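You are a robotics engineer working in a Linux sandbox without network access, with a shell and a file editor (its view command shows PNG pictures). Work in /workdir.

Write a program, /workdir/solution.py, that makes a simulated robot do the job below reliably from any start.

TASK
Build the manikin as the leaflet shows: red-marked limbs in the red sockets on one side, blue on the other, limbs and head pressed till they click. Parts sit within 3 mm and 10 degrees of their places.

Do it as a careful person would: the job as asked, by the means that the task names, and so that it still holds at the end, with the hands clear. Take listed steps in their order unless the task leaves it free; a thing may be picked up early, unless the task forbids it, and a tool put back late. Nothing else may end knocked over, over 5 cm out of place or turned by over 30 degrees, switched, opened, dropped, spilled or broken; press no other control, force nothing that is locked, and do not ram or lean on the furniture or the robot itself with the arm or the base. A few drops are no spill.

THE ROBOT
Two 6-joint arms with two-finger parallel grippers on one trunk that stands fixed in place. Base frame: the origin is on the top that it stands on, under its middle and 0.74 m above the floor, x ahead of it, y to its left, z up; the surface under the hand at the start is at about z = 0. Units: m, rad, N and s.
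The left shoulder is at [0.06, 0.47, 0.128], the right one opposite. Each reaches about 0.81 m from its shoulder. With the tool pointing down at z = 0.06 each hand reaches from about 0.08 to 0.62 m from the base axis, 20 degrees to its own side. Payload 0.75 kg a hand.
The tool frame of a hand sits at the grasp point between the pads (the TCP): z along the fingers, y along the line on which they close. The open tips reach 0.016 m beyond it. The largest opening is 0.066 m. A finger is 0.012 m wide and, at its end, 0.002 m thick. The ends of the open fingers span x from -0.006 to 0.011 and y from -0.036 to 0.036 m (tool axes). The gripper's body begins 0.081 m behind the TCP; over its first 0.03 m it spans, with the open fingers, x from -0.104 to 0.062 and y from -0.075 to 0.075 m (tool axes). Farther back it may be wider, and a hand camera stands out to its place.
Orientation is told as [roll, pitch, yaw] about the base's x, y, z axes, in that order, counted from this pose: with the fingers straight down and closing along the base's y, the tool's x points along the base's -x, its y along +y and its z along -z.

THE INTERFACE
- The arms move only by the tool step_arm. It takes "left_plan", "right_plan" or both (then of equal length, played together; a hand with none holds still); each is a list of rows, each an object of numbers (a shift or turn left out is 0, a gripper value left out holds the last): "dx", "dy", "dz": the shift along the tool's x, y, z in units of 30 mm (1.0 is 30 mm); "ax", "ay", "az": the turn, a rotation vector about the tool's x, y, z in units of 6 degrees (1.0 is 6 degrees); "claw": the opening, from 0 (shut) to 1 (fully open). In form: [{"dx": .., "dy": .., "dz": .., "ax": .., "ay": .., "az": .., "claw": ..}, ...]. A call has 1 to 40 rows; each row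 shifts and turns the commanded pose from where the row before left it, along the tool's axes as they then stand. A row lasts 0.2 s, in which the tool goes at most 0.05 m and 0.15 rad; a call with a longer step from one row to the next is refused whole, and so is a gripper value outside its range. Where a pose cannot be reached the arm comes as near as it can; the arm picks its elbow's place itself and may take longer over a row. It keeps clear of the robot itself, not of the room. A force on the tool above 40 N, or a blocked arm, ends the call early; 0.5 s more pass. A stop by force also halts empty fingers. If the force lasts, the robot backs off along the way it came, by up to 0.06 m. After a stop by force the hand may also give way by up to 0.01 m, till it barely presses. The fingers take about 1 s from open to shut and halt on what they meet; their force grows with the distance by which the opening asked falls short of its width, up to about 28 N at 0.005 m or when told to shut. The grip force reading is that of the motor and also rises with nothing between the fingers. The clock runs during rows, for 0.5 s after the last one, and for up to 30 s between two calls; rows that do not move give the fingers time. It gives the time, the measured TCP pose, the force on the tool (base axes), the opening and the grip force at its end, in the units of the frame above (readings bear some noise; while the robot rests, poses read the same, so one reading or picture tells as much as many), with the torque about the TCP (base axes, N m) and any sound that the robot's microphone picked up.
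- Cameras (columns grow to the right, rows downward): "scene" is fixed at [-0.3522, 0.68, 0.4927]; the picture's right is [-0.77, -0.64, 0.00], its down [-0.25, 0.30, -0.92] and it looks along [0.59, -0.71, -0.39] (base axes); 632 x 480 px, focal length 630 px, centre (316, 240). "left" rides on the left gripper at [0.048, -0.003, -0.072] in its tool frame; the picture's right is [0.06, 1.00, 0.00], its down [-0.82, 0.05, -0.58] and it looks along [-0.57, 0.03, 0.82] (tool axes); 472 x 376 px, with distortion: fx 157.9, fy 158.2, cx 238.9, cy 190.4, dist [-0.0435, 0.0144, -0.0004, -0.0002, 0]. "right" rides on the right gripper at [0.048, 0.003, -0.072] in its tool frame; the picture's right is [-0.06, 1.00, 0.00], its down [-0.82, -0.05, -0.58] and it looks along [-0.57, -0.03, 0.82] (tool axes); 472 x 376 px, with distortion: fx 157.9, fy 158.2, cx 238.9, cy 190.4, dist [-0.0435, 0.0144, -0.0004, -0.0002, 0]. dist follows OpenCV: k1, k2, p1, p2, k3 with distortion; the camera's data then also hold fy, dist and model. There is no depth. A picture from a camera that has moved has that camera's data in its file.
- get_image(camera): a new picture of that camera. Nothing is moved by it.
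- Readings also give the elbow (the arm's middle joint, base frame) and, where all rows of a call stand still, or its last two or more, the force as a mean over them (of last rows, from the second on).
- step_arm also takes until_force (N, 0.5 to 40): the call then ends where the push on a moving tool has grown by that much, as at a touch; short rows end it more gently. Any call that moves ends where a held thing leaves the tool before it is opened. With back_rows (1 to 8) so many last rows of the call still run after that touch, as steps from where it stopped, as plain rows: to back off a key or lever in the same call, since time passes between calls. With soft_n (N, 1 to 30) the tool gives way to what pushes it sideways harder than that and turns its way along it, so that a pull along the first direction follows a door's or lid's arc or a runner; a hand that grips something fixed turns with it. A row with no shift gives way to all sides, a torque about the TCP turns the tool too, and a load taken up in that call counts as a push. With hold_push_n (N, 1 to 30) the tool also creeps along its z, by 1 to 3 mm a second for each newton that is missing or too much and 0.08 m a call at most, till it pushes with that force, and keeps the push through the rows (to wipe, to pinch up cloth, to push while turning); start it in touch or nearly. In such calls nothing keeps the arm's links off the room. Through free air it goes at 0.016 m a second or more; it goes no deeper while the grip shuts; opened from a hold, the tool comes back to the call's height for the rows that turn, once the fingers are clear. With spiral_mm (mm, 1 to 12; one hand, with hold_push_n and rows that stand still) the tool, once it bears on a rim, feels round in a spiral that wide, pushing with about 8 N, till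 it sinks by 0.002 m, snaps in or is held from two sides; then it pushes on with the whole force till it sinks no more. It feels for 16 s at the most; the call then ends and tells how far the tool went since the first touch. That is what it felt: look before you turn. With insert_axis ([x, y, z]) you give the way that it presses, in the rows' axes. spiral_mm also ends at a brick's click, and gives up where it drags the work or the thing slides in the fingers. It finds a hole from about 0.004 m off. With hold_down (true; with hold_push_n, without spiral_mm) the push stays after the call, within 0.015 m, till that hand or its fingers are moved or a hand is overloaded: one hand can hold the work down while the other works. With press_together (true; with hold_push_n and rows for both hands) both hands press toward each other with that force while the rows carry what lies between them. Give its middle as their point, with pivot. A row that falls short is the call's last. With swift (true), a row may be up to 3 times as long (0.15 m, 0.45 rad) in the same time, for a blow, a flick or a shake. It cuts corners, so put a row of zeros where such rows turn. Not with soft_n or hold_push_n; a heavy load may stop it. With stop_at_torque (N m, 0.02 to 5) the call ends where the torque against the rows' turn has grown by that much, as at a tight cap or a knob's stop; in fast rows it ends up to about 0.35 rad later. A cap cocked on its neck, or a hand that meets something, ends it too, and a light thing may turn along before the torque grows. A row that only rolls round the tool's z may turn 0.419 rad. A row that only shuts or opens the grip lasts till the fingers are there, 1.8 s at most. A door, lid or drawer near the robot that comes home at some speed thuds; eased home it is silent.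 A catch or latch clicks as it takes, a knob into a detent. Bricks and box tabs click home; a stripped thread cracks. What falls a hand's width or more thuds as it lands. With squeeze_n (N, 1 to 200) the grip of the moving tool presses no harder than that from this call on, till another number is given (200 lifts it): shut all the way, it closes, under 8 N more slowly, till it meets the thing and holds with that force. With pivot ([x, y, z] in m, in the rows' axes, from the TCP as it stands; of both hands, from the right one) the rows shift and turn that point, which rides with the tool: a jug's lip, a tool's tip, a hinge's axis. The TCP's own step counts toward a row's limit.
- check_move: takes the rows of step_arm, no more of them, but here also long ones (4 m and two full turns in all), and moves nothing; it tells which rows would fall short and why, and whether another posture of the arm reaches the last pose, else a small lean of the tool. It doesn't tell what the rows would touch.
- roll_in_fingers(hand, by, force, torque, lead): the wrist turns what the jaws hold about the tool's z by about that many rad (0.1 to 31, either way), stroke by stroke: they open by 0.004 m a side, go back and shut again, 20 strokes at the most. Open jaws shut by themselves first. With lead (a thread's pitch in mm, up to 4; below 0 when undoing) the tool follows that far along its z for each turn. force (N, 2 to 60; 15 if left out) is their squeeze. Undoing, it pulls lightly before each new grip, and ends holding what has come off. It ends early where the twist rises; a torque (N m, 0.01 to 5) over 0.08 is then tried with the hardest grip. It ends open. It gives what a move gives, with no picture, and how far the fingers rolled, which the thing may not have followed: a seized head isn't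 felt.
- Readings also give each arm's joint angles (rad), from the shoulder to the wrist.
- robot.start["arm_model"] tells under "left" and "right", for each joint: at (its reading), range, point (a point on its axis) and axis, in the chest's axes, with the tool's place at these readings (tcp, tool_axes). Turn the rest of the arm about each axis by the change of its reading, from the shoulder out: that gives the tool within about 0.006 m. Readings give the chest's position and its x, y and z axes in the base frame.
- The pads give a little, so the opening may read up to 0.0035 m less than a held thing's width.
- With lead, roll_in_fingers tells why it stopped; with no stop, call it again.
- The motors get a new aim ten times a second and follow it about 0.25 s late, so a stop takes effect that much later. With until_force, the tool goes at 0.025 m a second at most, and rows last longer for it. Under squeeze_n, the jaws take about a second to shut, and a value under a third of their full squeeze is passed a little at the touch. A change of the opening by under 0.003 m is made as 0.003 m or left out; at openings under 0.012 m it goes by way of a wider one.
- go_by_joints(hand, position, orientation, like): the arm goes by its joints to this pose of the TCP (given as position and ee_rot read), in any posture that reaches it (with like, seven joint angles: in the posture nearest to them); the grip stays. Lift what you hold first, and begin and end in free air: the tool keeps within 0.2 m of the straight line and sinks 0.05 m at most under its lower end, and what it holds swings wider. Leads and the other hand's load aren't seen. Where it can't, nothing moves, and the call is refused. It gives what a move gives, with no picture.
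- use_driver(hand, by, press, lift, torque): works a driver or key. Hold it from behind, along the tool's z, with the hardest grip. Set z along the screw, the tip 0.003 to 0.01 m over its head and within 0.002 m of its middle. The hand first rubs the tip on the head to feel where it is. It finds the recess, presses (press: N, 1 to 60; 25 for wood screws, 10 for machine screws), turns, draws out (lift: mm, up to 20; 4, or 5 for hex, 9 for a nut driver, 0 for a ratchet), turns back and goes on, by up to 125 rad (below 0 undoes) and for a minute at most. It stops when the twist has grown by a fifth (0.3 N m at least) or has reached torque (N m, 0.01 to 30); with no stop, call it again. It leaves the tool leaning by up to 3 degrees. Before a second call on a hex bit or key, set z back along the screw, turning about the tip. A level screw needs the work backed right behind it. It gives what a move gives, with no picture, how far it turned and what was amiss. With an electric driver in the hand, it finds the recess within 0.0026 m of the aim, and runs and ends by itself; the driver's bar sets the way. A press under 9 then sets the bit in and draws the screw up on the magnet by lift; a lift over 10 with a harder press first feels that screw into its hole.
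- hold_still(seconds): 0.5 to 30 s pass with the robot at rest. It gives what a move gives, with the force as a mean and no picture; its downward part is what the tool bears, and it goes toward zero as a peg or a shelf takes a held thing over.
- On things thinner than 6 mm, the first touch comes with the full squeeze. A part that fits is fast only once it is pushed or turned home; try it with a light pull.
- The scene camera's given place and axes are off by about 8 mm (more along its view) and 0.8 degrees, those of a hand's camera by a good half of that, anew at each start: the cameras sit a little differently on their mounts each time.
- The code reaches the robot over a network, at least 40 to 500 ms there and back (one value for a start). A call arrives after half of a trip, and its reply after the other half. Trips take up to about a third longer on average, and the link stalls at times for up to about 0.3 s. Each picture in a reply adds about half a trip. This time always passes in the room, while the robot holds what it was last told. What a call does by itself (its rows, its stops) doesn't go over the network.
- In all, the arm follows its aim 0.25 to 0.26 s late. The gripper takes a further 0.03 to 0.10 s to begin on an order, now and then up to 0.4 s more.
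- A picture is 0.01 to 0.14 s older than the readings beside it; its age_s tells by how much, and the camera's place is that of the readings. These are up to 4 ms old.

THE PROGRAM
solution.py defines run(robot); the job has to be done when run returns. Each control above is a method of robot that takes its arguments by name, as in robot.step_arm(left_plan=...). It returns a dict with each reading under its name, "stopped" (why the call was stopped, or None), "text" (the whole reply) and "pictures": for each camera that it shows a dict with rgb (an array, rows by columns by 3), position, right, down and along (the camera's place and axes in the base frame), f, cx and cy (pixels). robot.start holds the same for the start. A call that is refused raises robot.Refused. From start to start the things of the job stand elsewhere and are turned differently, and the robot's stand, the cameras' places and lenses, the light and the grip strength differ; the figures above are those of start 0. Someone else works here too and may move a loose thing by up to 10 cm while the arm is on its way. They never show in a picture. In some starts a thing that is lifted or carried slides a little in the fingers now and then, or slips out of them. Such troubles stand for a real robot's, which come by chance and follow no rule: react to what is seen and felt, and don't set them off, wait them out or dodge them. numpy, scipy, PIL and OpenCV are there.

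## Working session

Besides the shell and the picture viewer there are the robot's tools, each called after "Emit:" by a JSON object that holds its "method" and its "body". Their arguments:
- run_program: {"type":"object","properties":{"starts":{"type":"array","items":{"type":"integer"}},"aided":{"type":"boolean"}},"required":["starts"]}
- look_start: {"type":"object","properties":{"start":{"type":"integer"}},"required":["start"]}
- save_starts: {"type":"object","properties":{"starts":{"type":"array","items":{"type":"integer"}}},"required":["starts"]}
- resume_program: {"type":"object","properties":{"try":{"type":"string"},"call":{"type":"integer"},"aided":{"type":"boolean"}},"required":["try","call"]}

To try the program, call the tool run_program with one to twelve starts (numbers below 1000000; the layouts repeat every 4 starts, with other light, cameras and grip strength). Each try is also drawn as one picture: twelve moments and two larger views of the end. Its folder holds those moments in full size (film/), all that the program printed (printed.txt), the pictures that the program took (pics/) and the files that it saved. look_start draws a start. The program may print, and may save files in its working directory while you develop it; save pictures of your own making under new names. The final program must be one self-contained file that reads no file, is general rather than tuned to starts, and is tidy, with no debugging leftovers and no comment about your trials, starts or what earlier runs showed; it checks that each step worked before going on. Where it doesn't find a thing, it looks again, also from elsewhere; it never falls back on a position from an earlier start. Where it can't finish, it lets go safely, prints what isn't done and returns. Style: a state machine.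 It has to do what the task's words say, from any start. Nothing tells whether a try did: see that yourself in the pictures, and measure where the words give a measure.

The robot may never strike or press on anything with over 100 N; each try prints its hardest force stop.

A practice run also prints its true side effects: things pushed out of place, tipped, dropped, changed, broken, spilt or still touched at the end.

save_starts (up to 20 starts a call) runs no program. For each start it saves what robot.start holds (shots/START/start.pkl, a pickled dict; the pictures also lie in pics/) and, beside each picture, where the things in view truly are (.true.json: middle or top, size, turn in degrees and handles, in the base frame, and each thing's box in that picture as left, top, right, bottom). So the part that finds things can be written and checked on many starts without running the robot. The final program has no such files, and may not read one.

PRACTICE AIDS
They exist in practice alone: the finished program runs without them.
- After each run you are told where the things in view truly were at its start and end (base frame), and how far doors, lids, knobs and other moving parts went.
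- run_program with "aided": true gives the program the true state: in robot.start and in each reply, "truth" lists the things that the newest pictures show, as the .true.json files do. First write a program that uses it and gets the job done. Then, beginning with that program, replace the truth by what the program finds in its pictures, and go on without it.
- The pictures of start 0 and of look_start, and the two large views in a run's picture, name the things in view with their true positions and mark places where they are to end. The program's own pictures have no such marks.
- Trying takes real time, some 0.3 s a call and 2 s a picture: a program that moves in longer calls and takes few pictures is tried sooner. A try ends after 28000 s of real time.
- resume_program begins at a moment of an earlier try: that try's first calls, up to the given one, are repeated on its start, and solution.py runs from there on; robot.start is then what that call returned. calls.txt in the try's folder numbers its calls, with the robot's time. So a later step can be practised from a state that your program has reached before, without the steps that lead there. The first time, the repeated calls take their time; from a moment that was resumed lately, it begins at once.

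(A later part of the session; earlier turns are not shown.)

```bash
cd /workdir && cat src/20_camera.py src/25_fit.py src/30_arm.py
```

```text
# ---------------------------------------------------------------- pictures and calibration

class Rig:
    """An arm with its camera: what the readings say, and how the truth differs from that."""

    def __init__(self, start, side):
        self.side = side
        self.chain = Chain(start, side)
        self.told_mount = inv(self.chain.tool) @ told_pose(start["pictures"][side])
        self.limits = self.chain.limits + (0.06, -0.06)
        self.limits[2, 0] = 0.55        # the elbow stays bent
        self.errors = np.zeros(12)      # six joint offsets, then the camera's shift and turn

    def tool(self, q):
        return self.chain.forward(q + self.errors[:6])[0]

    def mount(self):
        return nudged(self.told_mount, self.errors[6:])

    def solve(self, target, q):
        """The joint readings at which the tool truly is at the target, or None."""
        q = self.chain.solve(target, q + self.errors[:6])
        return q - self.errors[:6] if q is not None and self.allows(q - self.errors[:6]) else None

    def allows(self, q):
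        return ((self.limits[:, 0] < q) & (q < self.limits[:, 1])).all()

    def postures(self, target):
        return [q for q in (q - self.errors[:6] for q in self.chain.postures(target)) if self.allows(q)]

    def camera_jacobian(self, q):
        """How the camera's pose changes with the twelve errors."""
        T, points, axes = self.chain.forward(q + self.errors[:6])
        eye, R = (T @ self.mount())[:3, 3], T[:3, :3]
        J = np.zeros((6, 12))
        J[:3, :6], J[3:, :6] = np.cross(axes, eye - points).T, axes.T
        J[:3, 6:9], J[3:, 9:] = R, R
        return J


def told_pose(picture):
    return pose(picture["position"], axes_matrix([picture[k] for k in ("right", "down", "along")]))


class View:
    """One picture of a hand camera."""

    def __init__(self, picture, rig, q, opening):
        self.rig, self.opening = rig, opening
        self.rgb = np.asarray(picture["rgb"], np.uint8)
        self.size = np.array(self.rgb.shape[1::-1])
        self.focal = np.array([picture["f"], picture.get("fy", picture["f"])])
        self.centre = np.array([picture["cx"], picture["cy"]]) - 0.5
        self.dist = np.array(picture.get("dist", np.zeros(5)), float)
        exact = rig.chain.solve(told_pose(picture) @ inv(rig.told_mount), q)
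        self.q = q if exact is None else exact
        red, green, blue = np.moveaxis(self.rgb.astype(np.float32), -1, 0)
        self.colour = np.dstack([(red + green + blue) / 3, 1.5 * (red - green), green - blue])
        self.cast, self.maps, self.robot = np.zeros(2), {}, []
        self.place()

    def place(self):
        self.tool = self.rig.tool(self.q)
        self.pose = self.tool @ self.rig.mount()

    def pixels(self, points):
        """Pixel places of points given in the camera's frame."""
        depth = np.maximum(points[..., 2], 0.2 * norm(points[..., :2]) + 1e-6)
        x, y = points[..., 0] / depth, points[..., 1] / depth
        k1, k2, p1, p2, k3 = self.dist
        r = x * x + y * y
        s = np.minimum(r, 4.0)
        radial = 1 + s * (k1 + s * (k2 + s * k3))
        return np.stack([x * radial + 2 * p1 * x * y + p2 * (r + 2 * x * x),
                         y * radial + 2 * p2 * x * y + p1 * (r + 2 * y * y)], -1) * self.focal + self.centre

    def project(self, points):
        return self.pixels(apply(inv(self.pose), points))

    def contains(self, points, margin=5):
        local = apply(inv(self.pose), points)
        pixels = self.pixels(local)
        return (local[..., 2] > 0.01) & (pixels > margin).all(-1) & (pixels < self.size - 1 - margin).all(-1)

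    def rays(self, pixels):
        """Directions of pixels in the camera's frame."""
        flat = ((np.asarray(pixels, float) - self.centre) / self.focal).reshape(-1, 1, 2)
        flat = cv2.undistortPoints(flat, np.eye(3), self.dist)[:, 0]
        return unit(np.c_[flat, np.ones(len(flat))])


def finger_outlines(view):
    """The outlines of the hand's own fingers in its picture."""
    to_camera = inv(view.rig.mount())
    return [cv2.convexHull(view.pixels(apply(to_camera @ T, solid.surface(0.008))).astype(np.float32))[:, 0]
            for T in finger_poses(view.opening) for solid in FINGER]


def find_features(view):
    mask = np.full(view.rgb.shape[:2], 255, np.uint8)
    for corners in finger_outlines(view):
        cv2.fillConvexPoly(mask, np.round(corners).astype(np.int32), 0)
    mask = cv2.erode(mask, np.ones((17, 17), np.uint8))
    sift = cv2.SIFT_create(1200, contrastThreshold=0.012, enable_precise_upscale=True)
    points, looks = sift.detectAndCompute(cv2.cvtColor(view.rgb, cv2.COLOR_RGB2GRAY), mask)
    if len(points) < 10:
        return None
    pixels = np.array([point.pt for point in points])
    return pixels, view.rays(pixels), np.sqrt(looks / looks.sum(1, keepdims=True))


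def match_features(first, second):
    """Index pairs of features that look alike and agree on one camera motion."""
    likeness = first[2] @ second[2].T
    best = likeness.argmax(1)
    top = -np.partition(-likeness, 1, axis=1)[:, :2]
    mutual = likeness.argmax(0)[best] == np.arange(len(best))
    i = np.flatnonzero(mutual & (1 - top[:, 0] < 0.6 * (1 - top[:, 1])))
    if len(i) < 15:
        return []
    a, b = (rays[:, :2] / rays[:, 2:] for rays in (first[1][i], second[1][best[i]]))
    agree = cv2.findEssentialMat(a, b, np.eye(3), cv2.RANSAC, 0.999, 0.005)[1]
    if agree is None or agree.sum() < 15:
        return []
    i = i[agree[:, 0] > 0]
    return list(zip(i, best[i]))


def feature_tracks(views):
    """Sightings of points that show in several views: view index, point index, pixel, ray."""
    features = [find_features(view) for view in views]
    parent = {}

    def root(key):
        while parent.setdefault(key, key) != key:
            key = parent[key]
        return key

    for i, view in enumerate(views):
        for j in range(i):
            if features[i] and features[j] and view.pose[:3, 2] @ views[j].pose[:3, 2] > 0.4:
                for a, b in match_features(features[i], features[j]):
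                    parent[root((i, a))] = root((j, b))
    groups = {}
    for key in list(parent):
        groups.setdefault(root(key), []).append(key)
    tracks = [g for g in groups.values() if 3 <= len(g) == len({i for i, _ in g})]
    return [np.array(column) for column in zip(*[
        (i, n, features[i][0][k], features[i][1][k]) for n, track in enumerate(tracks) for i, k in track])]


def calibrate(views, rigs):
    """Finds the rigs' errors by bundle adjustment; gives the number of sightings that fit."""
    columns = feature_tracks(views)
    if not columns:
        return 0
    seen_by, point, pixels, rays = columns
    cameras = np.array([view.pose for view in views])
    n_views, n_points, n_seen = len(views), point.max() + 1, len(point)
    first = np.unique(point, return_index=True)[1]
    anchors = cameras[seen_by[first], :3, 3]
    directions = np.einsum("nij,nj->ni", cameras[seen_by[first], :3, :3], rays[first])
    groups = [np.flatnonzero(seen_by == i) for i in range(n_views)]

    def misses(offsets):
        local = np.einsum("nji,nj->ni", cameras[seen_by, :3, :3], offsets)
        out = np.empty((n_seen, 2))
        for view, group in zip(views, groups):
            out[group] = view.pixels(local[group]) - pixels[group]
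        return out

    def offsets_at(nearness):
        return directions[point] + nearness[point, None] * (anchors[point] - cameras[seen_by, :3, 3])

    trials = np.array([0.1, 0.3, 0.6, 1, 1.5, 2, 3, 4, 6, 8])
    costs = [np.bincount(point, np.minimum(norm(misses(offsets_at(np.full(n_points, t)))), 40)) for t in trials]
    nearness = trials[np.argmin(costs, 0)]

    n_free = 6 * n_views + 12 * len(rigs)
    wobble = np.r_[[0.0003] * 3, [0.06 * DEG] * 3]
    spread = np.tile(np.r_[[2 * DEG] * 6, [0.005] * 3, [0.6 * DEG] * 3], len(rigs))
    lines = np.arange(2 * n_seen).reshape(-1, 2, 1)

    def blocks(values, index, width):
        places = index[:, None, None] * values.shape[2] + np.arange(values.shape[2])
        line, place = np.broadcast_arrays(lines, places)
        return sparse.csr_matrix((values.ravel(), (line.ravel(), place.ravel())), (2 * n_seen, width))

    for scale in np.repeat([8, 4, 2, 1, 0.5, 0.4], 4):
        offsets = offsets_at(nearness)
        miss = misses(offsets)
        weight = (norm(miss) < 5 * scale) / np.sqrt(1 + (norm(miss) / scale) ** 2) / 0.4
        slope = np.stack([misses(offsets + 1e-6 * e) - miss for e in np.eye(3)], -1) * 1e6 * weight[:, None, None]
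        across = unit(np.cross(directions, [0.3, 0.2, 1.0]))
        across = np.stack([across, np.cross(directions, across)], -1)
        baseline = anchors[point] - cameras[seen_by, :3, 3]
        A = blocks(np.concatenate([-slope * nearness[point, None, None], np.cross(slope, offsets[:, None])], -1),
                   seen_by, n_free)
        B = blocks(slope @ np.concatenate([across[point], baseline[..., None]], -1), point, 3 * n_points)
        residual = (miss * weight[:, None]).ravel()
        D = (B.T @ B + sparse.diags(np.tile([9, 9, 0.25], n_points))).tobsr((3, 3))
        D.data = np.linalg.inv(D.data)
        AB = A.T @ B
        H = (A.T @ A - AB @ D @ AB.T).toarray()
        g = A.T @ residual - AB @ (D @ (B.T @ residual))

        ties, slack = np.zeros((6 * n_views, n_free)), np.zeros(6 * n_views)
        for i, view in enumerate(views):
            rows, at = slice(6 * i, 6 * i + 6), 6 * n_views + 12 * rigs.index(view.rig)
            ties[rows, rows] = np.diag(1 / wobble)
            ties[rows, at:at + 12] = -view.rig.camera_jacobian(view.q) / wobble[:, None]
            slack[rows] = gap(cameras[i], view.pose) / wobble
        H += ties.T @ ties + np.diag(np.r_[np.zeros(6 * n_views), spread ** -2])
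        g += ties.T @ slack + np.r_[np.zeros(6 * n_views), np.concatenate([r.errors for r in rigs]) / spread ** 2]

        step = -np.linalg.solve(H, g)
        moves = -(D @ (B.T @ residual + AB.T @ step)).reshape(-1, 3)
        directions = directions + np.einsum("nij,nj->ni", across, moves[:, :2])
        nearness = np.clip(nearness + moves[:, 2], -0.1, 15)
        for rig, change in zip(rigs, step[6 * n_views:].reshape(-1, 12)):
            rig.errors = rig.errors + change
        for i, view in enumerate(views):
            cameras[i] = nudged(cameras[i], step[6 * i:6 * i + 6])
            view.place()
    return int((norm(misses(offsets_at(nearness))) < 1).sum())


# ---------------------------------------------------------------- fitting shapes to pictures

# Colour of each material as log(red / green) and log(green / blue), then the spread of each.
COLOURS = {"wood": (0.14, 0.30, 0.11, 0.15), "holder": (0.33, 0.38, 0.15, 0.2), "base": (0.33, 0.2, 0.17, 0.15),
           "metal": (0.0, 0.04, 0.1, 0.1)}


def likeness(view, material):
    """For each pixel, from 0 to 1, how much it looks like the material."""
    if material not in view.maps:
        logs = np.log(cv2.GaussianBlur(view.rgb.astype(np.float32), (0, 0), 0.6) + 10)
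        a, b = logs[..., 0] - logs[..., 1] - view.cast[0], logs[..., 1] - logs[..., 2] - view.cast[1]
        if material in COLOURS:
            a0, b0, sa, sb = COLOURS[material]
            like = np.exp(-0.25 * (((a - a0) / sa) ** 2 + ((b - b0) / sb) ** 2) ** 2)
        else:
            like = {"red": 2.5 * (a - b - 0.1), "blue": -2.0 * (a + b) + 0.4, "hole": 0.9 * (4.9 - logs[..., 0])}[material]
        view.maps[material] = np.clip(like, 0, 1).astype(np.float32)
    return view.maps[material]


def sample(image, pixels):
    pixels = np.asarray(pixels, np.float32)
    return cv2.remap(image, pixels[..., 0], pixels[..., 1], cv2.INTER_LINEAR, borderMode=cv2.BORDER_REPLICATE)


def visible_outline(view, thing, scene, spacing=2.5):
    """The outline that should show in the view: points and normals in the thing's frame, and solid numbers."""
    pixel = 1 / view.focal[0]
    eye = apply(inv(thing.pose), view.pose[:3, 3])
    pieces = [solid.outline(eye, spacing * pixel) for solid in thing.solids]
    points, normals = (np.vstack(column) for column in zip(*pieces))
    index = np.concatenate([np.full(len(piece[0]), i) for i, piece in enumerate(pieces)])
    keep = view.contains(apply(thing.pose, points))
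    points, normals, index = points[keep], normals[keep], index[keep]
    materials = np.array([solid.material for solid in thing.solids])[index]
    depth, rays = norm(points - eye), unit(points - eye)
    keep = np.ones(len(points), bool)
    for other in scene + view.robot:
        T = inv(other.pose) @ thing.pose
        origin = apply(T, eye)
        beside, within = (unit(rays + k * pixel * normals) @ T[:3, :3].T for k in (1.5, -1.5))
        for i, solid in enumerate(other.solids):
            live = keep & ~((index == i) & (other is thing))
            run = solid.entry(origin, beside[live])
            hidden = np.where(materials[live] == solid.material, np.isfinite(run), run < depth[live] - 0.004)
            keep[live] = ~hidden & (solid.entry(origin, within[live]) > depth[live] - 0.004)
    return points[keep], normals[keep], index[keep]


def find_edges(view, points, normals, materials, reach):
    """Edges along the normal of each outline point: its pixel and normal, their offsets and merits."""
    pixels = view.project(points)
    local = view.project(points + 1e-4 * np.cross(normals, unit(points - view.pose[:3, 3]))) - pixels
    along = unit(local)
    across = along[:, ::-1] * (1, -1)
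    across *= np.sign(((view.project(points + 1e-4 * normals) - pixels) * across).sum(1))[:, None]
    steps = np.arange(-reach - 2, reach + 2.1, 0.5)
    line = pixels[:, None] + steps[:, None] * across[:, None]
    colour = sum(sample(view.colour, line + k * along[:, None]) for k in (-1, 0, 1)) / 3
    slope = norm(colour[:, 2:] - colour[:, :-2]) / (colour[:, 1:-1, 0] + 25)
    like = np.empty(line.shape[:2], np.float32)
    for material in set(materials):
        like[materials == material] = sample(likeness(view, material), line[materials == material])
    before, here, after = slope[:, 2:-4], slope[:, 3:-3], slope[:, 4:-2]
    inside, outside = np.maximum(like[:, :-8], like[:, 2:-6]), like[:, 8:]
    merit = ((here >= before) & (here > after)) * here / (here + 0.08) * np.clip(inside - 0.7 * outside, 0, 1)
    offsets = steps[4:-4] + 0.25 * np.clip((after - before) / np.maximum(2 * here - before - after, 1e-6), -1, 1)
    return pixels, across, offsets, merit


def pick_edges(offsets, merit, moved, width):
    """The likeliest edge of each line once the outline has moved: its distance and weight."""
    distance = offsets - moved[:, None]
    vote = merit * np.exp(-0.5 * (distance / width) ** 2)
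    rows, best = np.arange(len(vote)), vote.argmax(1)
    return distance[rows, best], vote[rows, best]


def outline_lines(view, thing, scene, reach):
    """For the thing's outline in a view: how each point moves with the thing, and the edges across it."""
    points, normals, index = visible_outline(view, thing, scene + [thing])
    if len(points) < 4:
        return None
    points, normals = apply(thing.pose, points), normals @ thing.pose[:3, :3].T
    materials = np.array([solid.material for solid in thing.solids])[index]
    pixels, across, offsets, merit = find_edges(view, points, normals, materials, reach)
    slope = np.stack([((view.project(points + 1e-6 * e) - pixels) * across).sum(1) * 1e6 for e in np.eye(3)], 1)
    return points, slope, offsets, merit


def fit(thing, sightings, spread, pivot=(0, 0, 0), widths=(3, 1.5, 1, 0.8)):
    """Lays a thing's outline on its edges, starting from its pose, which is good to about the spread.

    A sighting is a view, the pose of the frame that carried the thing then, and the other things.
    Gives the new pose, the share of the outline that lies on edges, and the outline's number of points.
    """
    spread, centre = np.asarray(spread), pose(pivot)
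    start = where = thing.pose @ centre
    for turn, width in enumerate(widths):
        reach, columns = int(3 * width + 1) + (6 if turn == 0 else 0), []
        for view, carrier, scene in sightings:
            lines = outline_lines(view, thing.at(carrier @ where @ inv(centre)), scene, reach)
            if lines:
                points, slope = apply(inv(carrier), lines[0]), lines[1] @ carrier[:3, :3]
                columns.append((np.c_[slope, np.cross(points - where[:3, 3], slope)], *lines[2:]))
        if not columns:
            return thing.pose, 0.0, 0
        J, offsets, merit = (np.vstack(column) for column in zip(*columns))
        drift, step = gap(where, start), np.zeros(6)
        if turn == 0:
            step = best_guess(J, merit, spread, reach)
            width = width / 1.5
        for _ in range(5):
            distance, weight = pick_edges(offsets, merit, J @ step, width)
            step = step + np.linalg.solve((J.T * weight) @ J + np.diag(spread ** -2.0),
                                          J.T @ (weight * distance) - (drift + step) / spread ** 2)
        where = nudged(where, step)
    return where @ inv(centre), float(pick_edges(offsets, merit, J @ step, 1.0)[1].mean()), len(J)


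def best_guess(J, merit, spread, reach):
    """Of many random steps within the spread, the one that puts most of the outline near edges."""
    some = slice(None, None, max(1, len(J) // 400))
    steps = np.random.default_rng(0).normal(size=(1500, 6)) * np.linspace(0, 1.3, 1500)[:, None]
    places = np.arange(merit.shape[1])
    votes = (merit[some, :, None] * np.exp(-0.5 * ((places[:, None] - places) / 3) ** 2)).max(1)
    columns = np.round(2 * ((steps * spread) @ J[some].T + reach)).astype(int) + 1
    gains = np.pad(votes, ((0, 0), (1, 1)))[np.arange(len(votes)), np.clip(columns, 0, len(places) + 1)].mean(1)
    return steps[np.argmax(gains - 0.002 * (steps ** 2).sum(1))] * spread


# ---------------------------------------------------------------- moving an arm

FULL_OPENING = 0.066
FRICTION = np.array([0.25, 0.33, 0.42, 0.15, 0.12, 0.22]) * DEG       # how far each joint trails its aim


def step_row(A, B):
    step = inv(A) @ B
    values = np.r_[step[:3, 3] / 0.03, rotvec(step[:3, :3]) / (6 * DEG)]
    return dict(zip(("dx", "dy", "dz", "ax", "ay", "az"), map(float, values)))


def eased(steps):
    """Shares of a way that is so many full steps long, with short steps at both ends."""
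    count = int(np.ceil(steps)) + min(3, int(2 * steps))
    speeds = np.minimum(np.minimum(np.arange(1, count + 1), np.arange(count, 0, -1)), 2.5) if count else np.ones(1)
    return np.cumsum(speeds) / speeds.sum()


class Arm:
    """Moves one arm along paths of joint readings, making up for its sag and friction."""

    def __init__(self, robot, side):
        self.robot, self.side = robot, side
        self.rig = Rig(robot.start, side)
        self.chain = self.rig.chain
        self.lag = np.zeros(6); self.K = 1
        self.read(robot.start)

    def read(self, reply):
        self.reply = reply
        self.q = np.array(reply[self.side + "_joint angles"])[self.chain.used]
        self.opening = reply[self.side + "_gripper_width"]
        self.force = np.array(reply[self.side + "_ft_force"])

    @property
    def tool(self):
        return self.rig.tool(self.q)

    def sag(self, q):
        T, points, axes = self.chain.forward(q)
        levers = np.cross(axes, T[:3, 3] - 0.12 * T[:3, 2] - points)[:, 2]
        return levers * (0, 0.036, 0.029, 0.09, 0.035, 0)

    def send(self, rows, **options):
        self.read(self.robot.step_arm(**{self.side + "_plan": rows}, **options))
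        return not self.reply["stopped"] and "out of reach" not in self.reply["text"]

    def follow(self, path, **options):
        """Passes one set of joint readings a row; tells whether all the rows were played."""
        for first in range(0, len(path), 38):
            before, lag = self.q, self.lag
            aims = [before + self.sag(before) + lag]
            for q in path[first:first + 38]:
                lag = np.clip(lag + self.K * (q - before), -FRICTION, FRICTION)
                aims.append(q + self.sag(q) + lag)
                before = q
            poses = [self.chain.forward(q)[0] for q in aims]
            done = self.send([step_row(a, b) for a, b in zip(poses, poses[1:])] + [{}], **options)
            self.lag = lag
            if not done:
                return False
        return True

    def line(self, target, q=None, step=0.02):
        """Joint readings along the straight way to the target, or None."""
        q = self.q if q is None else q
        start, path = self.rig.tool(q), []
        way = gap(target, start)
        for share in eased(max(norm(way[:3]) / step, norm(way[3:]) / min(0.12, 5 * step))):
            q = self.rig.solve(between(start, target, share), q)
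            if q is None:
                return None
            path.append(q)
        return path

    def legs(self, corners, step=0.035):
        """Joint readings along straight ways from corner to corner, easing in and out of each."""
        path, start = [], self.q
        for goal in corners:
            tools = [self.rig.tool(q) for q in np.linspace(start, goal, 9)]
            ways = np.array([gap(a, b) for a, b in zip(tools, tools[1:])])
            pace = max(8 * norm(ways[:, :3]).max() / step, 8 * norm(ways[:, 3:]).max() / 0.125, np.abs(goal - start).max() / 0.16)
            path += [start + share * (goal - start) for share in eased(pace)]
            start = goal
        return path

    def settle(self, target, tolerance=0.0007, tries=6):
        """Creeps up on a pose nearby; gives the distance that is left."""
        for _ in range(tries + 1):
            miss = gap(target, self.tool)
            left = max(norm(miss[:3]), 0.05 * norm(miss[3:]))
            path = self.line(target, step=0.01)
            if left < tolerance or _ == tries or path is None or not self.follow(path):
                break
        return left

    def grip(self, opening, **options):
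        self.send([{"claw": float(np.clip(opening / FULL_OPENING, 0, 1))}, {}], **options)

    def look(self):
        picture = self.robot.get_image(camera=self.side)["pictures"][self.side]
        return View(picture, self.rig, self.q, self.opening)
```

```bash
cd /workdir && cat src/35_plan.py src/40_grasp.py src/45_look.py build.py dv.py shp.py
```

```text
# ---------------------------------------------------------------- keeping clear

LINK_RADII = (0.075, 0.06, 0.04, 0.04)      # pedestal, upper arm, forearm, wrist
SWEEP = np.array([0.6, 0.6, 0.5, 0.25, 0.25, 0.12])       # how far each joint swings the hand, in m a radian
WIDE = 0.04     # clearances are not told beyond this


def link_ends(rig, q):
    tool, points, _ = rig.chain.forward(q + rig.errors[:6])
    return tool, np.array([points[1] * (1, 1, 0), points[1], points[2], points[4], tool[:3, 3] - 0.15 * tool[:3, 2]])


def arm_things(rig, q, opening):
    """A whole arm as things that are in the way."""
    tool, ends = link_ends(rig, q)
    links = [Solid(np.vstack([ball(a, radius), ball(b, radius)])[::5], "robot")
             for a, b, radius in zip(ends, ends[1:], LINK_RADII)]
    return hand_things(tool, opening) + [Thing("camera", HAND_CAMERA, tool, 0.012), Thing("arm", links, pose(), 0.02)]


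class Room:
    """The space that one arm has, with its fingers at some opening and perhaps a load (posed in the tool's frame)."""

    def __init__(self, rig, things):
        self.rig, self.hand = rig, []
        self.points = np.vstack([apply(thing.pose, thing.skin()) for thing in things])
        self.tree = cKDTree(self.points)

    def having(self, opening, load=None):
        room = copy(self)
        room.hand = [(T, solid, 0.0) for T in finger_poses(opening) for solid in FINGER]
        room.hand += [(pose(), solid, 0.003) for solid in PALM + HAND_CAMERA]
        room.hand += [(load.pose, solid, 0.0) for solid in load.solids] if load else []
        return room

    def hand_clearance(self, tool, extra=()):
        near = self.points[self.tree.query_ball_point(apply(tool, (0, 0, -0.04)), 0.17 + WIDE, return_sorted=False)]
        least = WIDE
        for T, solid, pad in self.hand:
            T = tool @ T
            offsets = near - apply(T, solid.middle)
            close = near[np.einsum("ij,ij->i", offsets, offsets) < (solid.radius + pad + least) ** 2]
            least = min(least, (solid.vertices @ T[2, :3]).min() + T[2, 3] - pad)
            if len(close):
                least = min(least, solid.distance((close - T[:3, 3]) @ T[:3, :3]).min() - pad)
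            for centres, radius in extra:
                least = min(least, solid.distance((centres - T[:3, 3]) @ T[:3, :3]).min() - radius)
        return least

    def clearance(self, q):
        tool, ends = link_ends(self.rig, q)
        balls = [np.linspace(a, b, n) for a, b, n in zip(ends, ends[1:], (3, 7, 9, 3))]
        least = min(norm(balls[3][:, None] - balls[i]).min() - LINK_RADII[i] - LINK_RADII[3] for i in (0, 1))
        for centres, radius in zip(balls[1:], LINK_RADII[1:]):
            distance = self.tree.query(centres, distance_upper_bound=radius + WIDE + 0.01)[0]
            least = min(least, distance.min() - radius - 0.008, centres[:, 2].min() - radius - 0.008)
        return min(least, self.hand_clearance(tool, list(zip(balls[:2], LINK_RADII))))

    def reach(self, start, goal, margin):
        """How much of the straight way between two joint readings is free, as a share."""
        length, share, good = max(np.abs(goal - start) @ SWEEP, 1e-6), 0.0, 0.0
        while True:
            spare = self.clearance(start + share * (goal - start)) - margin
            if spare < 0 or share == 1:
                return good if spare < 0 else 1.0
            good, share = share, min(1.0, share + (1.5 * spare + 0.008) / length)

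    def route(self, start, goal, margin=0.015):
        """Corners of a free way between two joint readings, or None; two random trees grow till they meet."""
        margin = min(margin, self.clearance(start) - 0.001, self.clearance(goal) - 0.001)
        if self.reach(start, goal, margin) == 1:
            return [goal]
        random = np.random.default_rng(0)
        trees = [[[start]], [[goal]]]

        def grow(tree, towards):
            way = min(tree, key=lambda way: np.abs(way[-1] - towards) @ SWEEP)
            share = self.reach(way[-1], towards, margin)
            tree.append(way + [way[-1] + share * (towards - way[-1])])
            return share

        for turn in range(160):
            this, that = trees[turn % 2], trees[1 - turn % 2]
            towards = start + random.random() * (goal - start) + random.normal(size=6) * (0.25 + turn / 200)
            if grow(this, np.clip(towards + (0, -0.25, -0.1, 0, 0, 0), *self.rig.limits.T)) > 0 and grow(that, this[-1][-1]) == 1:
                way, corners = trees[0][-1] + trees[1][-1][-2::-1], [start]
                while len(way) > 1:
                    far = next(i for i in range(len(way) - 1, 0, -1) if i == 1 or self.reach(way[0], way[i], margin) == 1)
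                    way = way[far:]
                    corners.append(way[0])
                return corners[1:]
        return None


# ---------------------------------------------------------------- choosing a grasp

class Part:
    """How a part is taken and where it goes, in millimetres and degrees."""

    def __init__(self, place, rise, holds, headings, tilts, round_=False):
        self.place = pose(np.array(place) / 1000)       # in the stand's frame
        self.rise = rise / 1000                         # how far above its place it is just free
        self.holds = np.array(holds) / 1000             # a point between the pads, the width there, how far up the pads
        self.headings, self.tilts, self.round = np.array(headings) * DEG, np.array(tilts) * DEG, round_

    def grasps(self):
        """Tool poses in the part's frame, each with the width that is held."""
        for *point, width, depth in self.holds:
            for heading in self.headings:
                for tilt in self.tilts:
                    R = aim(heading, tilt)
                    yield pose(point - R @ (0.004, 0, depth), R), width


AROUND = range(0, 360, 15)
PARTS = {
    "red leg": Part((-19.1, -3.8, 18.5), 13, [(0, 3.5, 47, 20, 5), (0.3, 2.5, 107, 25, 4)], AROUND, (50, 60, 70, 80)),
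    "blue leg": Part((34.2, -11.6, 18.5), 13, [(-2.4, -2.2, 52, 20, 5), (-11.2, 6.8, 110, 25, 4)], AROUND, (50, 60, 70, 80)),
    "pelvis": Part((0, 0, 165), 132, [(0, 0, 15, 39, 5)], (0, 180), (40, 45, 50, 55, 60)),
    "waist": Part((0, 0, 197), 100, [(0, 0, 11.5, 34, 8)], AROUND, (35, 42, 50), True),
    "chest": Part((0, 0, 215), 82, [(0, 0, 36, 42, 4)], (0, 180), (30, 40, 50, 60)),
    "neck": Part((0, 0, 273), 24, [(0, 0, 10, 20, 10)], AROUND, (25, 32, 40), True),
    "head": Part((0, 0, 288), 9, [(0, 0, 21, 33, 5)], AROUND, (30, 40, 50), True),
    "red arm": Part((-33, 0, 257.5), 16, [(-1.5, 0, 11.5, 19, 9)], (-30, -15, 0, 15, 30, 150, 165, 180, 195, 210), (0, 15, 30, 40, 50)),
    "blue arm": Part((33, 0, 257.5), 16, [(8.2, -1.3, 11.5, 19, 9)], (-30, -15, 0, 15, 30, 150, 165, 180, 195, 210), (0, 15, 30, 40, 50)),
}
PLAY = 0.018        # how much wider than a part the fingers stand around it
BACK = pose((0, 0, -0.045))


def clear_way(stops):
    """The least clearance over (room, tool pose) stops in the better posture, and the joint readings of the stops."""
    best = (-1.0, None)
    rig = stops[0][0].rig
    options = [rig.postures(tool) for _, tool in stops]
    for q in options[0] if all(options) else []:
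        way = [q]
        for choices in options[1:]:
            way.append(min(choices, key=lambda q: np.abs(q - way[-1]).max()))
        if np.abs(np.array(way)[:, 4]).min() < 0.25 or np.abs(np.diff(way, axis=0)).max(initial=0) > 0.8:
            continue
        least = WIDE
        for (room, _), q in zip(stops, way):
            least = min(least, room.clearance(q)) if least > 0 else least
        if least > best[0] + 0.001 or (least > best[0] - 0.001 and abs(way[0][3]) < abs(best[1][0][3])):
            best = least, way
    return best


def picking(rooms, thing, grasp, width):
    """Stops of taking a thing; the rooms are the one with it and the one without."""
    tool = thing.pose @ grasp
    around, holding = rooms[0].having(width + PLAY), rooms[1].having(width)
    return [(around, tool @ BACK), (around, tool), (around, between(tool, tool @ BACK, 0.5)), (holding, shifted(tool, UP * 0.035))]


def placing(rooms, place, rise, grasp, width):
    tool = place @ grasp
    around, holding = rooms[0].having(width + PLAY), rooms[1].having(width)
    return ([(holding, shifted(tool, UP * height)) for height in np.linspace(rise + 0.02, 0.005, int(rise / 0.03) + 2)]
            + [(around, between(tool, tool @ BACK, share)) for share in (0, 0.5, 1)])


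# ---------------------------------------------------------------- choosing where to look from

def looking(rig, eye, target):
    """The tool pose whose camera stands at the eye and sees the target clear of the fingers."""
    line = target - eye
    R = aim(bearing(line), np.arctan2(norm(line[:2]), -line[2]) - 12 * DEG)
    return pose(eye - R @ rig.mount()[:3, 3], R)


def unhidden(eye, points, things):
    """Which of the points can be seen from the eye."""
    depth, seen = norm(points - eye), np.ones(len(points), bool)
    for thing in things:
        origin, rays = apply(inv(thing.pose), eye), unit(points - eye) @ thing.pose[:3, :3]
        for solid in thing.solids:
            seen &= solid.entry(origin, rays) > depth - 0.002
    return seen


def viewpoints(arm, room, points, things, distances, elevations, other_eyes=()):
    """Joint readings from which the points show, best first: near, unhidden, and across the other lines of sight."""
    target, found = points.mean(0), []
    for distance in distances:
        for elevation in np.array(elevations) * DEG:
            for azimuth in np.arange(0, 360, 20) * DEG:
                line = np.r_[np.cos(elevation) * np.array([np.cos(azimuth), np.sin(azimuth)]), np.sin(elevation)]
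                across = min([min(norm(np.cross(line, unit(eye - target))), 0.85) for eye in other_eyes], default=1)
                for q in arm.rig.postures(looking(arm.rig, target + distance * line, target)):
                    merit = across * distances[0] / distance - 0.25 * np.abs(q - arm.q) @ SWEEP
                    if abs(q[4]) > 0.25:
                        found.append((merit, q, target + distance * line))
    found.sort(key=lambda entry: -entry[0])
    for wanted in (0.85, 0.5):
        for _, q, eye in found:
            if room.clearance(q) > 0.013 and unhidden(eye, points, things).mean() > wanted:
                yield q
import glob,sys
txt=''.join(open(f).read() for f in sorted(glob.glob('/workdir/src/*.py')))
open('/workdir/manikin.py','w').write(txt)
if len(sys.argv)>1: open('/workdir/solution.py','w').write(txt)
# dev helpers on top of manikin.py
from manikin import *
import pickle,sys,time,json,os
np.set_printoptions(precision=2,suppress=True,linewidth=200)
def P(x,y,z,head=0,tilt=0,roll=0): return pose([x,y,z],aim(head*DEG,tilt*DEG,roll*DEG))
def mm(g): return np.asarray(g)*np.r_[[1000]*3,[1/DEG]*3][:len(g)]
def news(r): return [l for l in r['text'].split('\n') if not l.startswith(('left_','right_','time','chest','left joints allow','right joints allow'))]
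class Dev:
    def __init__(s,robot,start):
        sys.stdout=open('out.txt','w',buffering=1)
        st=pickle.load(open(f'/workdir/shots/{start}/start.pkl','rb')); now=robot.start
        class R:
            def __getattr__(_,k): return st if k=='start' else getattr(robot,k)
        s.robot=robot; s.arms={k:Arm(R(),k) for k in SIDES}; s.log=[]
        cal=pickle.load(open(f'/workdir/cal{start}.pkl','rb'))
        for k,a in s.arms.items():
            a.rig.errors=cal[k][0]
            if k+'_joint angles' in now: a.read(now)
        s.l,s.r=s.arms['left'],s.arms['right']
    def say(s,a,tag,T=None):
        print(tag,a.side[0],'t',a.reply['time'],'at',a.tool[:3,3]*1000,'' if T is None else mm(gap(a.tool,T)),'F',a.force,'w',a.opening,a.reply[a.side+'_grasp_force'],a.reply['stopped'] or '',*news(a.reply))
    def go(s,a,*Ts,step=.03,tag='go',**kw):
        for T in Ts:
            p=a.line(T,step=step)
            if p is None: print('NO IK',T[:3,3]); return False
            ok=a.follow(p,**kw)
            if not ok: break
        s.say(a,tag,T); return ok
    def snap(s,a,tag):
        g=s.robot.get_image(camera=a.side); o=[b for b in s.arms.values() if b is not a][0]
        s.log.append(dict(cam=a.side,tag=tag,pic=g['pictures'][a.side],r={k:v for k,v in a.reply.items() if k not in('pictures','arm_model')},truth=g.get('truth'),other=(o.q,o.opening)))
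        pickle.dump(s.log,open('log.pkl','wb')); return g
def sim(start,side,Ts):
    import dev
    st=pickle.load(open(f'/workdir/shots/{start}/start.pkl','rb'))
    class R: start=st
    a=Arm(R,side); ch=dev.Chain(st,side); tr=dev.truth(start)
    for i,T in enumerate(Ts):
        p=a.line(T)
        if p is None: print(i,'NO IK'); continue
        a.q=p[-1]; print(i,T[:3,3],'%.3f %s'%min(dev.clearance(dev.spheres(ch,q),tr) for q in p),a.q,'minq5 %.2f'%min(abs(q[4]) for q in p))
def eye_at(eye,target,roll=0,down=15):
    """tool pose whose camera is at eye, target 'down' degrees off the tool z towards the camera axis"""
    d=np.array(target,float)-eye; R=aim(bearing(d),np.arctan2(norm(d[:2]),-d[2])-down*DEG,roll*DEG)
    return pose(np.array(eye)-R@[0.048,0,-0.072],R)
NAMES={'manikin stand':'stand','manikin pelvis':'pelvis','manikin waist ball':'waist','manikin chest':'chest','manikin neck':'neck','manikin head':'head','straight manikin leg':'red leg','bent manikin leg':'blue leg','raised manikin arm':'red arm','hanging manikin arm':'blue arm'}
def leaflet(c,yaw): return Thing('leaflet',solids((cuboid((-210,210),(-97,97),[0])+cuboid((-210,210),(50,60),[265]),'paper')),flat_pose(c[0],c[1],0,yaw),0.012)
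def world(s):
    import dev
    tr=dev.truth(s); fp=lambda n:flat_pose(*tr[n]['centre'][:2],0,tr[n]['yaw']*DEG)
    W={a:fp(b) for a,b in(('stand','stand'),('pelvis','pelvis'),('waist','waist ball'),('neck','neck'),('head','head'),('chest','chest'),('red holder','limb holderL'),('blue holder','limb holderR'))}
    F=pickle.load(open('/workdir/shape.pkl','rb'))[1]
    for a,b,h,hh in(('red leg','straight leg','red holder','limb holderL'),('red arm','raised arm','red holder','limb holderL'),('blue leg','bent leg','blue holder','limb holderR'),('blue arm','hanging arm','blue holder','limb holderR')): W[a]=W[h]@inv(F[hh])@F[b]
    W={n:Thing(n,SHAPES[n],T) for n,T in W.items()}
    W['leaflet']=leaflet(tr['leaflet']['centre'],tr['leaflet']['yaw']*DEG); W['trunk']=Thing('trunk',TRUNK,pose(),.012)
    return W
class Exp(Dev):
    """experiments with the true world"""
    def __init__(s,robot,start):
        super().__init__(robot,start); s.W=world(start); s.held={}
        F=pickle.load(open('/workdir/shape.pkl','rb'))[1]
        if start==2: s.W['stand'].pose=F['stand']
    def other(s,a): return s.r if a is s.l else s.l
    def obstacles(s,a,skip=()):
        o=s.other(a); L=[t for n,t in s.W.items() if n not in skip and n not in [h.name for h in s.held.values()]]+arm_things(o.rig,o.q,o.opening)
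        if o.side in s.held: L.append(s.held[o.side].at(o.tool@s.held[o.side].pose))
        return L
    def room(s,a): return Room(a.rig,s.obstacles(a)).having(a.opening,s.held.get(a.side))
    def travel(s,a,q,tag='travel'):
        c=s.room(a).route(a.q,q)
        if c is None: print('NO ROUTE'); raise SystemExit
        ok=a.follow(a.legs(c)); s.say(a,tag+str(len(c)),a.rig.tool(q))
        if not ok or np.abs(a.q-q).max()>.1: print('OFF',a.q,q)
        return ok
    def spy(s,a,c,tag,dist=(.1,.13,.17),el=(5,20,35),eyes=(),r=.004,skip=()):
        pts=c+r*np.vstack([np.eye(3),-np.eye(3)])
        for q in viewpoints(a,s.room(a),pts,[t for t in s.obstacles(a) if t.name not in skip],dist,el,eyes):
            if s.room(a).route(a.q,q): s.travel(a,q,'spy'); a.send([{}]); s.snap(a,tag); return (a.tool@a.rig.mount())[:3,3]
        print('NO VIEW')
    def park(s,a):
        y=1 if a is s.l else -1
        s.travel(a,min(a.rig.postures(P(.3,.4*y,.34,-20*y,30)),key=lambda q:abs(q[3])),'park')
    def tell(s,g,*names):
        for t in g.get('truth') or []:
            if NAMES.get(t['name']) in names: print('   T',{k:v for k,v in t.items() if k not in('box','size','handles')})
    def fine(s,a,T,n=3):
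        for i in range(n):
            a.follow(a.line(T,step=.01)); e=mm(gap(a.tool,T)); print('    fine',e)
            if norm(e[:3])<.6: break
def grasp(point,depth,h,t,flip=0):
    R=aim(h*DEG,t*DEG)@rot((0,0,flip*np.pi)); return pose(np.array(point)/1000-R@(.004,0,depth/1000),R)
def bestpick(d,a,n,cands,w):
    others=d.obstacles(a,[n]); rooms=(Room(a.rig,others+[d.W[n]]),Room(a.rig,others))
    r=[(clear_way(picking(rooms,d.W[n],G,w)),G) for G in cands]
    (c,way),G=max(r,key=lambda x:round(x[0][0],3)); print('pick',n,c,[round(x[0][0]*1000) for x in r]); return G,way
def take(d,a,n,G,way,w):
    d.w=w; a.grip(w+PLAY); d.travel(a,way[0]); T=d.W[n].pose@G
    d.go(a,T,step=.012); d.fine(a,T,2); a.grip(0); d.say(a,'shut',T); T=a.tool
    d.held[a.side]=d.W[n].at(inv(T)@d.W[n].pose); d.go(a,shifted(T,UP*.04),step=.006); return T
def portrait(d,a,n,count,dist,seed=0):
    b=d.other(a); H=d.held[a.side]; rng=np.random.default_rng(seed); sy=1 if a is d.l else -1; got=[]
    sk=H.skin(); mid=(sk.min(0)+sk.max(0))/2; k=0
    for trial in range(200):
        if len(got)>=count: break
        T=P(rng.uniform(.17,.27),sy*rng.uniform(.06,.14),rng.uniform(.25,.36),-sy*rng.uniform(20,110),rng.uniform(40,90))@pose(rotation=rot((0,0,rng.uniform(-2.5,2.5)*(trial>0))))
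        qs=[q for q in a.rig.postures(T) if q[4]>.4 and abs(q[3])<1.7 and d.room(a).clearance(q)>.02]
        if not qs: continue
        keep=a.q; a.q=qs[0]; Tp=T@H.pose; c=apply(Tp,mid); room=d.room(b); found=[]
        for j in range(300):
            u=unit(rng.normal(size=3)); e=c+u*dist; ul=u@Tp[:3,:3]
            if any(ul@g>.85 for g in got+[f[1] for f in found]): continue
            for q in b.rig.postures(looking(b.rig,e,c)):
                if q[4]>.3 and abs(q[3])<1.7 and room.clearance(q)>.013 and unhidden(e,apply(Tp,sk[::40]),arm_things(a.rig,a.q,max(a.opening,d.w))).mean()>.6: found.append((q,ul)); break
            if len(found)==3: break
        a.q=keep
        if len(found)<(3 if trial<15 else 2 if trial<50 else 1) or not d.room(a).route(a.q,qs[0]): continue
        d.travel(a,qs[0])
        for q,ul in found:
            if d.room(b).route(b.q,q): d.travel(b,q); b.send([{}]); d.snap(b,f'{n}{len(got)}'); d.log[-1]['H']=H.pose; got.append(ul); print('view',ul)
        d.park(b)
    d.snap(a,f'{n}own'); d.log[-1]['H']=H.pose
def putback(d,a,n,T,w):
    up=shifted(T,UP*.04); d.travel(a,min(a.rig.postures(up),key=lambda q:np.abs(q-d.pickq).max())); d.go(a,shifted(T,UP*.02),step=.008); d.go(a,shifted(T,UP*.002),step=.004,until_force=15); a.grip(w+PLAY); del d.held[a.side]; d.go(a,T@BACK,step=.012)
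# dev: parametric shapes (mm) for fitting
from manikin import *
def foot(p):
    w,back,front,h,tr,br=p['foot']; out=[]
    for z,inset in((0,1.2),(1.2,0),(h-1.2,0),(h,1.2)):
        for sx in(-1,1):
            for a in np.linspace(0,np.pi/2,4):
                out+=[(sx*(w-tr+(tr-inset)*np.cos(a)),-front+tr-(tr-inset)*np.sin(a),z),(sx*(w-br+(br-inset)*np.cos(a)),back-br+(br-inset)*np.sin(a),z)]
    return np.array(out)
def rings(r,ts): return list(zip(ts,r))
def peg(x,y,d): return block([(0,x,y),(1-d,x,y),(-d,x-1,y-1)])
def leg(p,key,col):
    a,k,h=np.reshape(p[key],(3,3)); rb=p['legballs']
    return [(foot(p),'wood'),(peg(*p['lpeg']),'wood'),(ball(a,rb[0]),'wood'),(ball(k,rb[1]),'wood'),(ball(h,rb[2]),'wood'),
      (barrel(a,k,rings(p['shin'],(.06,.35,.68,.92))),'wood'),(barrel(k,h,rings(p['thigh'],(.08,.35,.68,.88))),'wood'),
      (disc(0,p['fdot'][0],p['foot'][3]+.1,p['fdot'][1]),col)]
def arm(p,key,col):
    s,e,w,t=np.reshape(p[key],(4,3)); rb=p['armballs']; hd=p['hand']; g=p['apeg']
    return [(loft([(0,p['cuff'][0]),(p['cuff'][1],p['cuff'][0])],sides=18),col),(peg(g[0],g[1],g[2]),'wood'),(ball(s,rb[0]),'wood'),(ball(e,rb[1]),'wood'),(ball(w,rb[2]),'wood'),
      (barrel(s,e,rings(p['upper'],(.15,.38,.65,.93))),'wood'),(barrel(e,w,rings(p['fore'],(.07,.3,.62,.94))),'wood'),
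      (barrel(w,t,[(.1,hd[0],hd[1]),(.45,hd[2],hd[3]),(1,hd[4],hd[5])]),'wood')]
def shapes(p):
    S={}
    S['red leg']=leg(p,'sleg','red');S['blue leg']=leg(p,'bleg','blue');S['red arm']=arm(p,'rarm','red');S['blue arm']=arm(p,'harm','blue')
    b=p['base'];r=p['rod'];s=p['sock'];d=p['dots'];c=p['collar']
    S['stand']=[(loft([(0,b[0]),(b[1],b[0]),(b[2],b[3])],sides=48),'base'),(block([(c[1],r[0],r[0]),(r[1],r[0],r[0]),(297,r[2],r[2])]),'metal'),(loft([(c[0],c[2]),(c[1],c[2])],sides=18),'metal'),(loft([(b[2],r[3]),(c[0],r[3])],sides=12),'metal'),
      (patch(s[0],s[1],b[2],s[4],s[5]),'hole'),(patch(s[2],s[3],b[2],s[4],s[5]),'hole'),(disc(d[0],d[1],b[2],d[4]),'red'),(disc(d[2],d[3],b[2],d[4]),'blue')]
    q=p['pelvis'];z=p['pelvisz'];S['pelvis']=[(loft([(zz,q[2*i],q[2*i+1]) for i,zz in enumerate((0,*z))]),'wood'),(patch(0,0,z[-1],p['sq'][0],p['sq'][0]),'hole')]
    q=p['waist'];S['waist']=[(loft(list(zip((0,q[3]*.25,q[3]*.5,q[3]*.75,q[3]),(q[0],q[1],q[2],q[1],q[0])))),'wood'),(disc(0,0,q[3],p['rd'][0]),'hole')]
    q=p['neck'];S['neck']=[(loft(list(zip((0,2,q[4]-2,q[4]),q))),'wood'),(disc(0,0,q[4],p['rd'][0]),'hole')]
    q=p['head'];S['head']=[(loft(list(zip((0,5,13,22,30,36,q[7]),q))),'wood')]
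    q=p['chest'];z,top=p['chestz'];dm=p['dome'];k=p['csock']
    S['chest']=[(loft([(zz,q[2*i],q[2*i+1]) for i,zz in enumerate((0,z*.35,z*.7,z))]),'wood'),(loft([(zz,dm[2*i],dm[2*i+1]) for i,zz in enumerate((z,z+7,top-3,top))]),'wood'),
       (patch(0,0,top,p['sq'][0],p['sq'][0]),'hole'),(patch(-k[0],0,z+.3,k[1],k[2]),'hole'),(patch(k[0],0,z+.3,k[1],k[2]),'hole'),(disc(-k[0],0,z,k[3]),'red'),(disc(k[0],0,z,k[3]),'blue')]
    h=p['holder']
    for n,sg in(('red holder',-1),('blue holder',1)): S[n]=[(block([(0,75,35),(h[0],75,35)]),'holder'),(block([(h[0],h[1],h[2]),(h[4],h[1],h[2])],(sg*h[3],0,0)),'holder')]
    return {n:[(v/1000,m) for v,m in s] for n,s in S.items()}
P0=dict(foot=[8.3,13.5,21,9,5.5,3.5],lpeg=[5,9,12],fdot=[-12,4.5],legballs=[6.5,8.5,11],shin=[5.6,8.2,10.2,8.6],thigh=[8.4,10.6,12.7,10.8],sleg=[0,5,14.5,0,3,70,0,2,129],bleg=[0,5,14.5,-5,-6,73,-17,12,129],
 armballs=[9.7,6.5,4.9],cuff=[6.8,5.5],apeg=[4,4,15],upper=[7.2,8.3,7.4,5.9],fore=[6.1,7.3,6.4,4.6],hand=[4,4,7,7,3.1,3.4],rarm=[-2,0,9.9,-50,0,29.3,-61.2,0,75.8,-59.2,0,102.5],harm=[8.2,-1,9.8,52.8,1,-17.1,48.8,-10.5,-63.5,45.9,-17.7,-89],
 base=[70,17,20,67],rod=[2.6,295,1.5,3.5],sock=[-19.1,-4.6,34.2,-12.4,5,9],dots=[-18.9,-37.7,33.7,-45.8,5],collar=[154,159,5.5],pelvis=[29,18,32.8,20.4,30.8,19.2,23.9,14.9],pelvisz=[6,19,32],sq=[3],rd=[4],waist=[12.5,16.5,17.3,18],neck=[8.5,10,10,8.5,15],
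 head=[10,13.4,15.8,16.5,14.8,10.5,3,40],chest=[24.5,12,33.5,17,40.2,20.2,43.3,21.7],chestz=[42.5,58],dome=[21,20,20,19,16,15,11,11],csock=[33,3.5,4,9],holder=[20,9,12,40,105])
```

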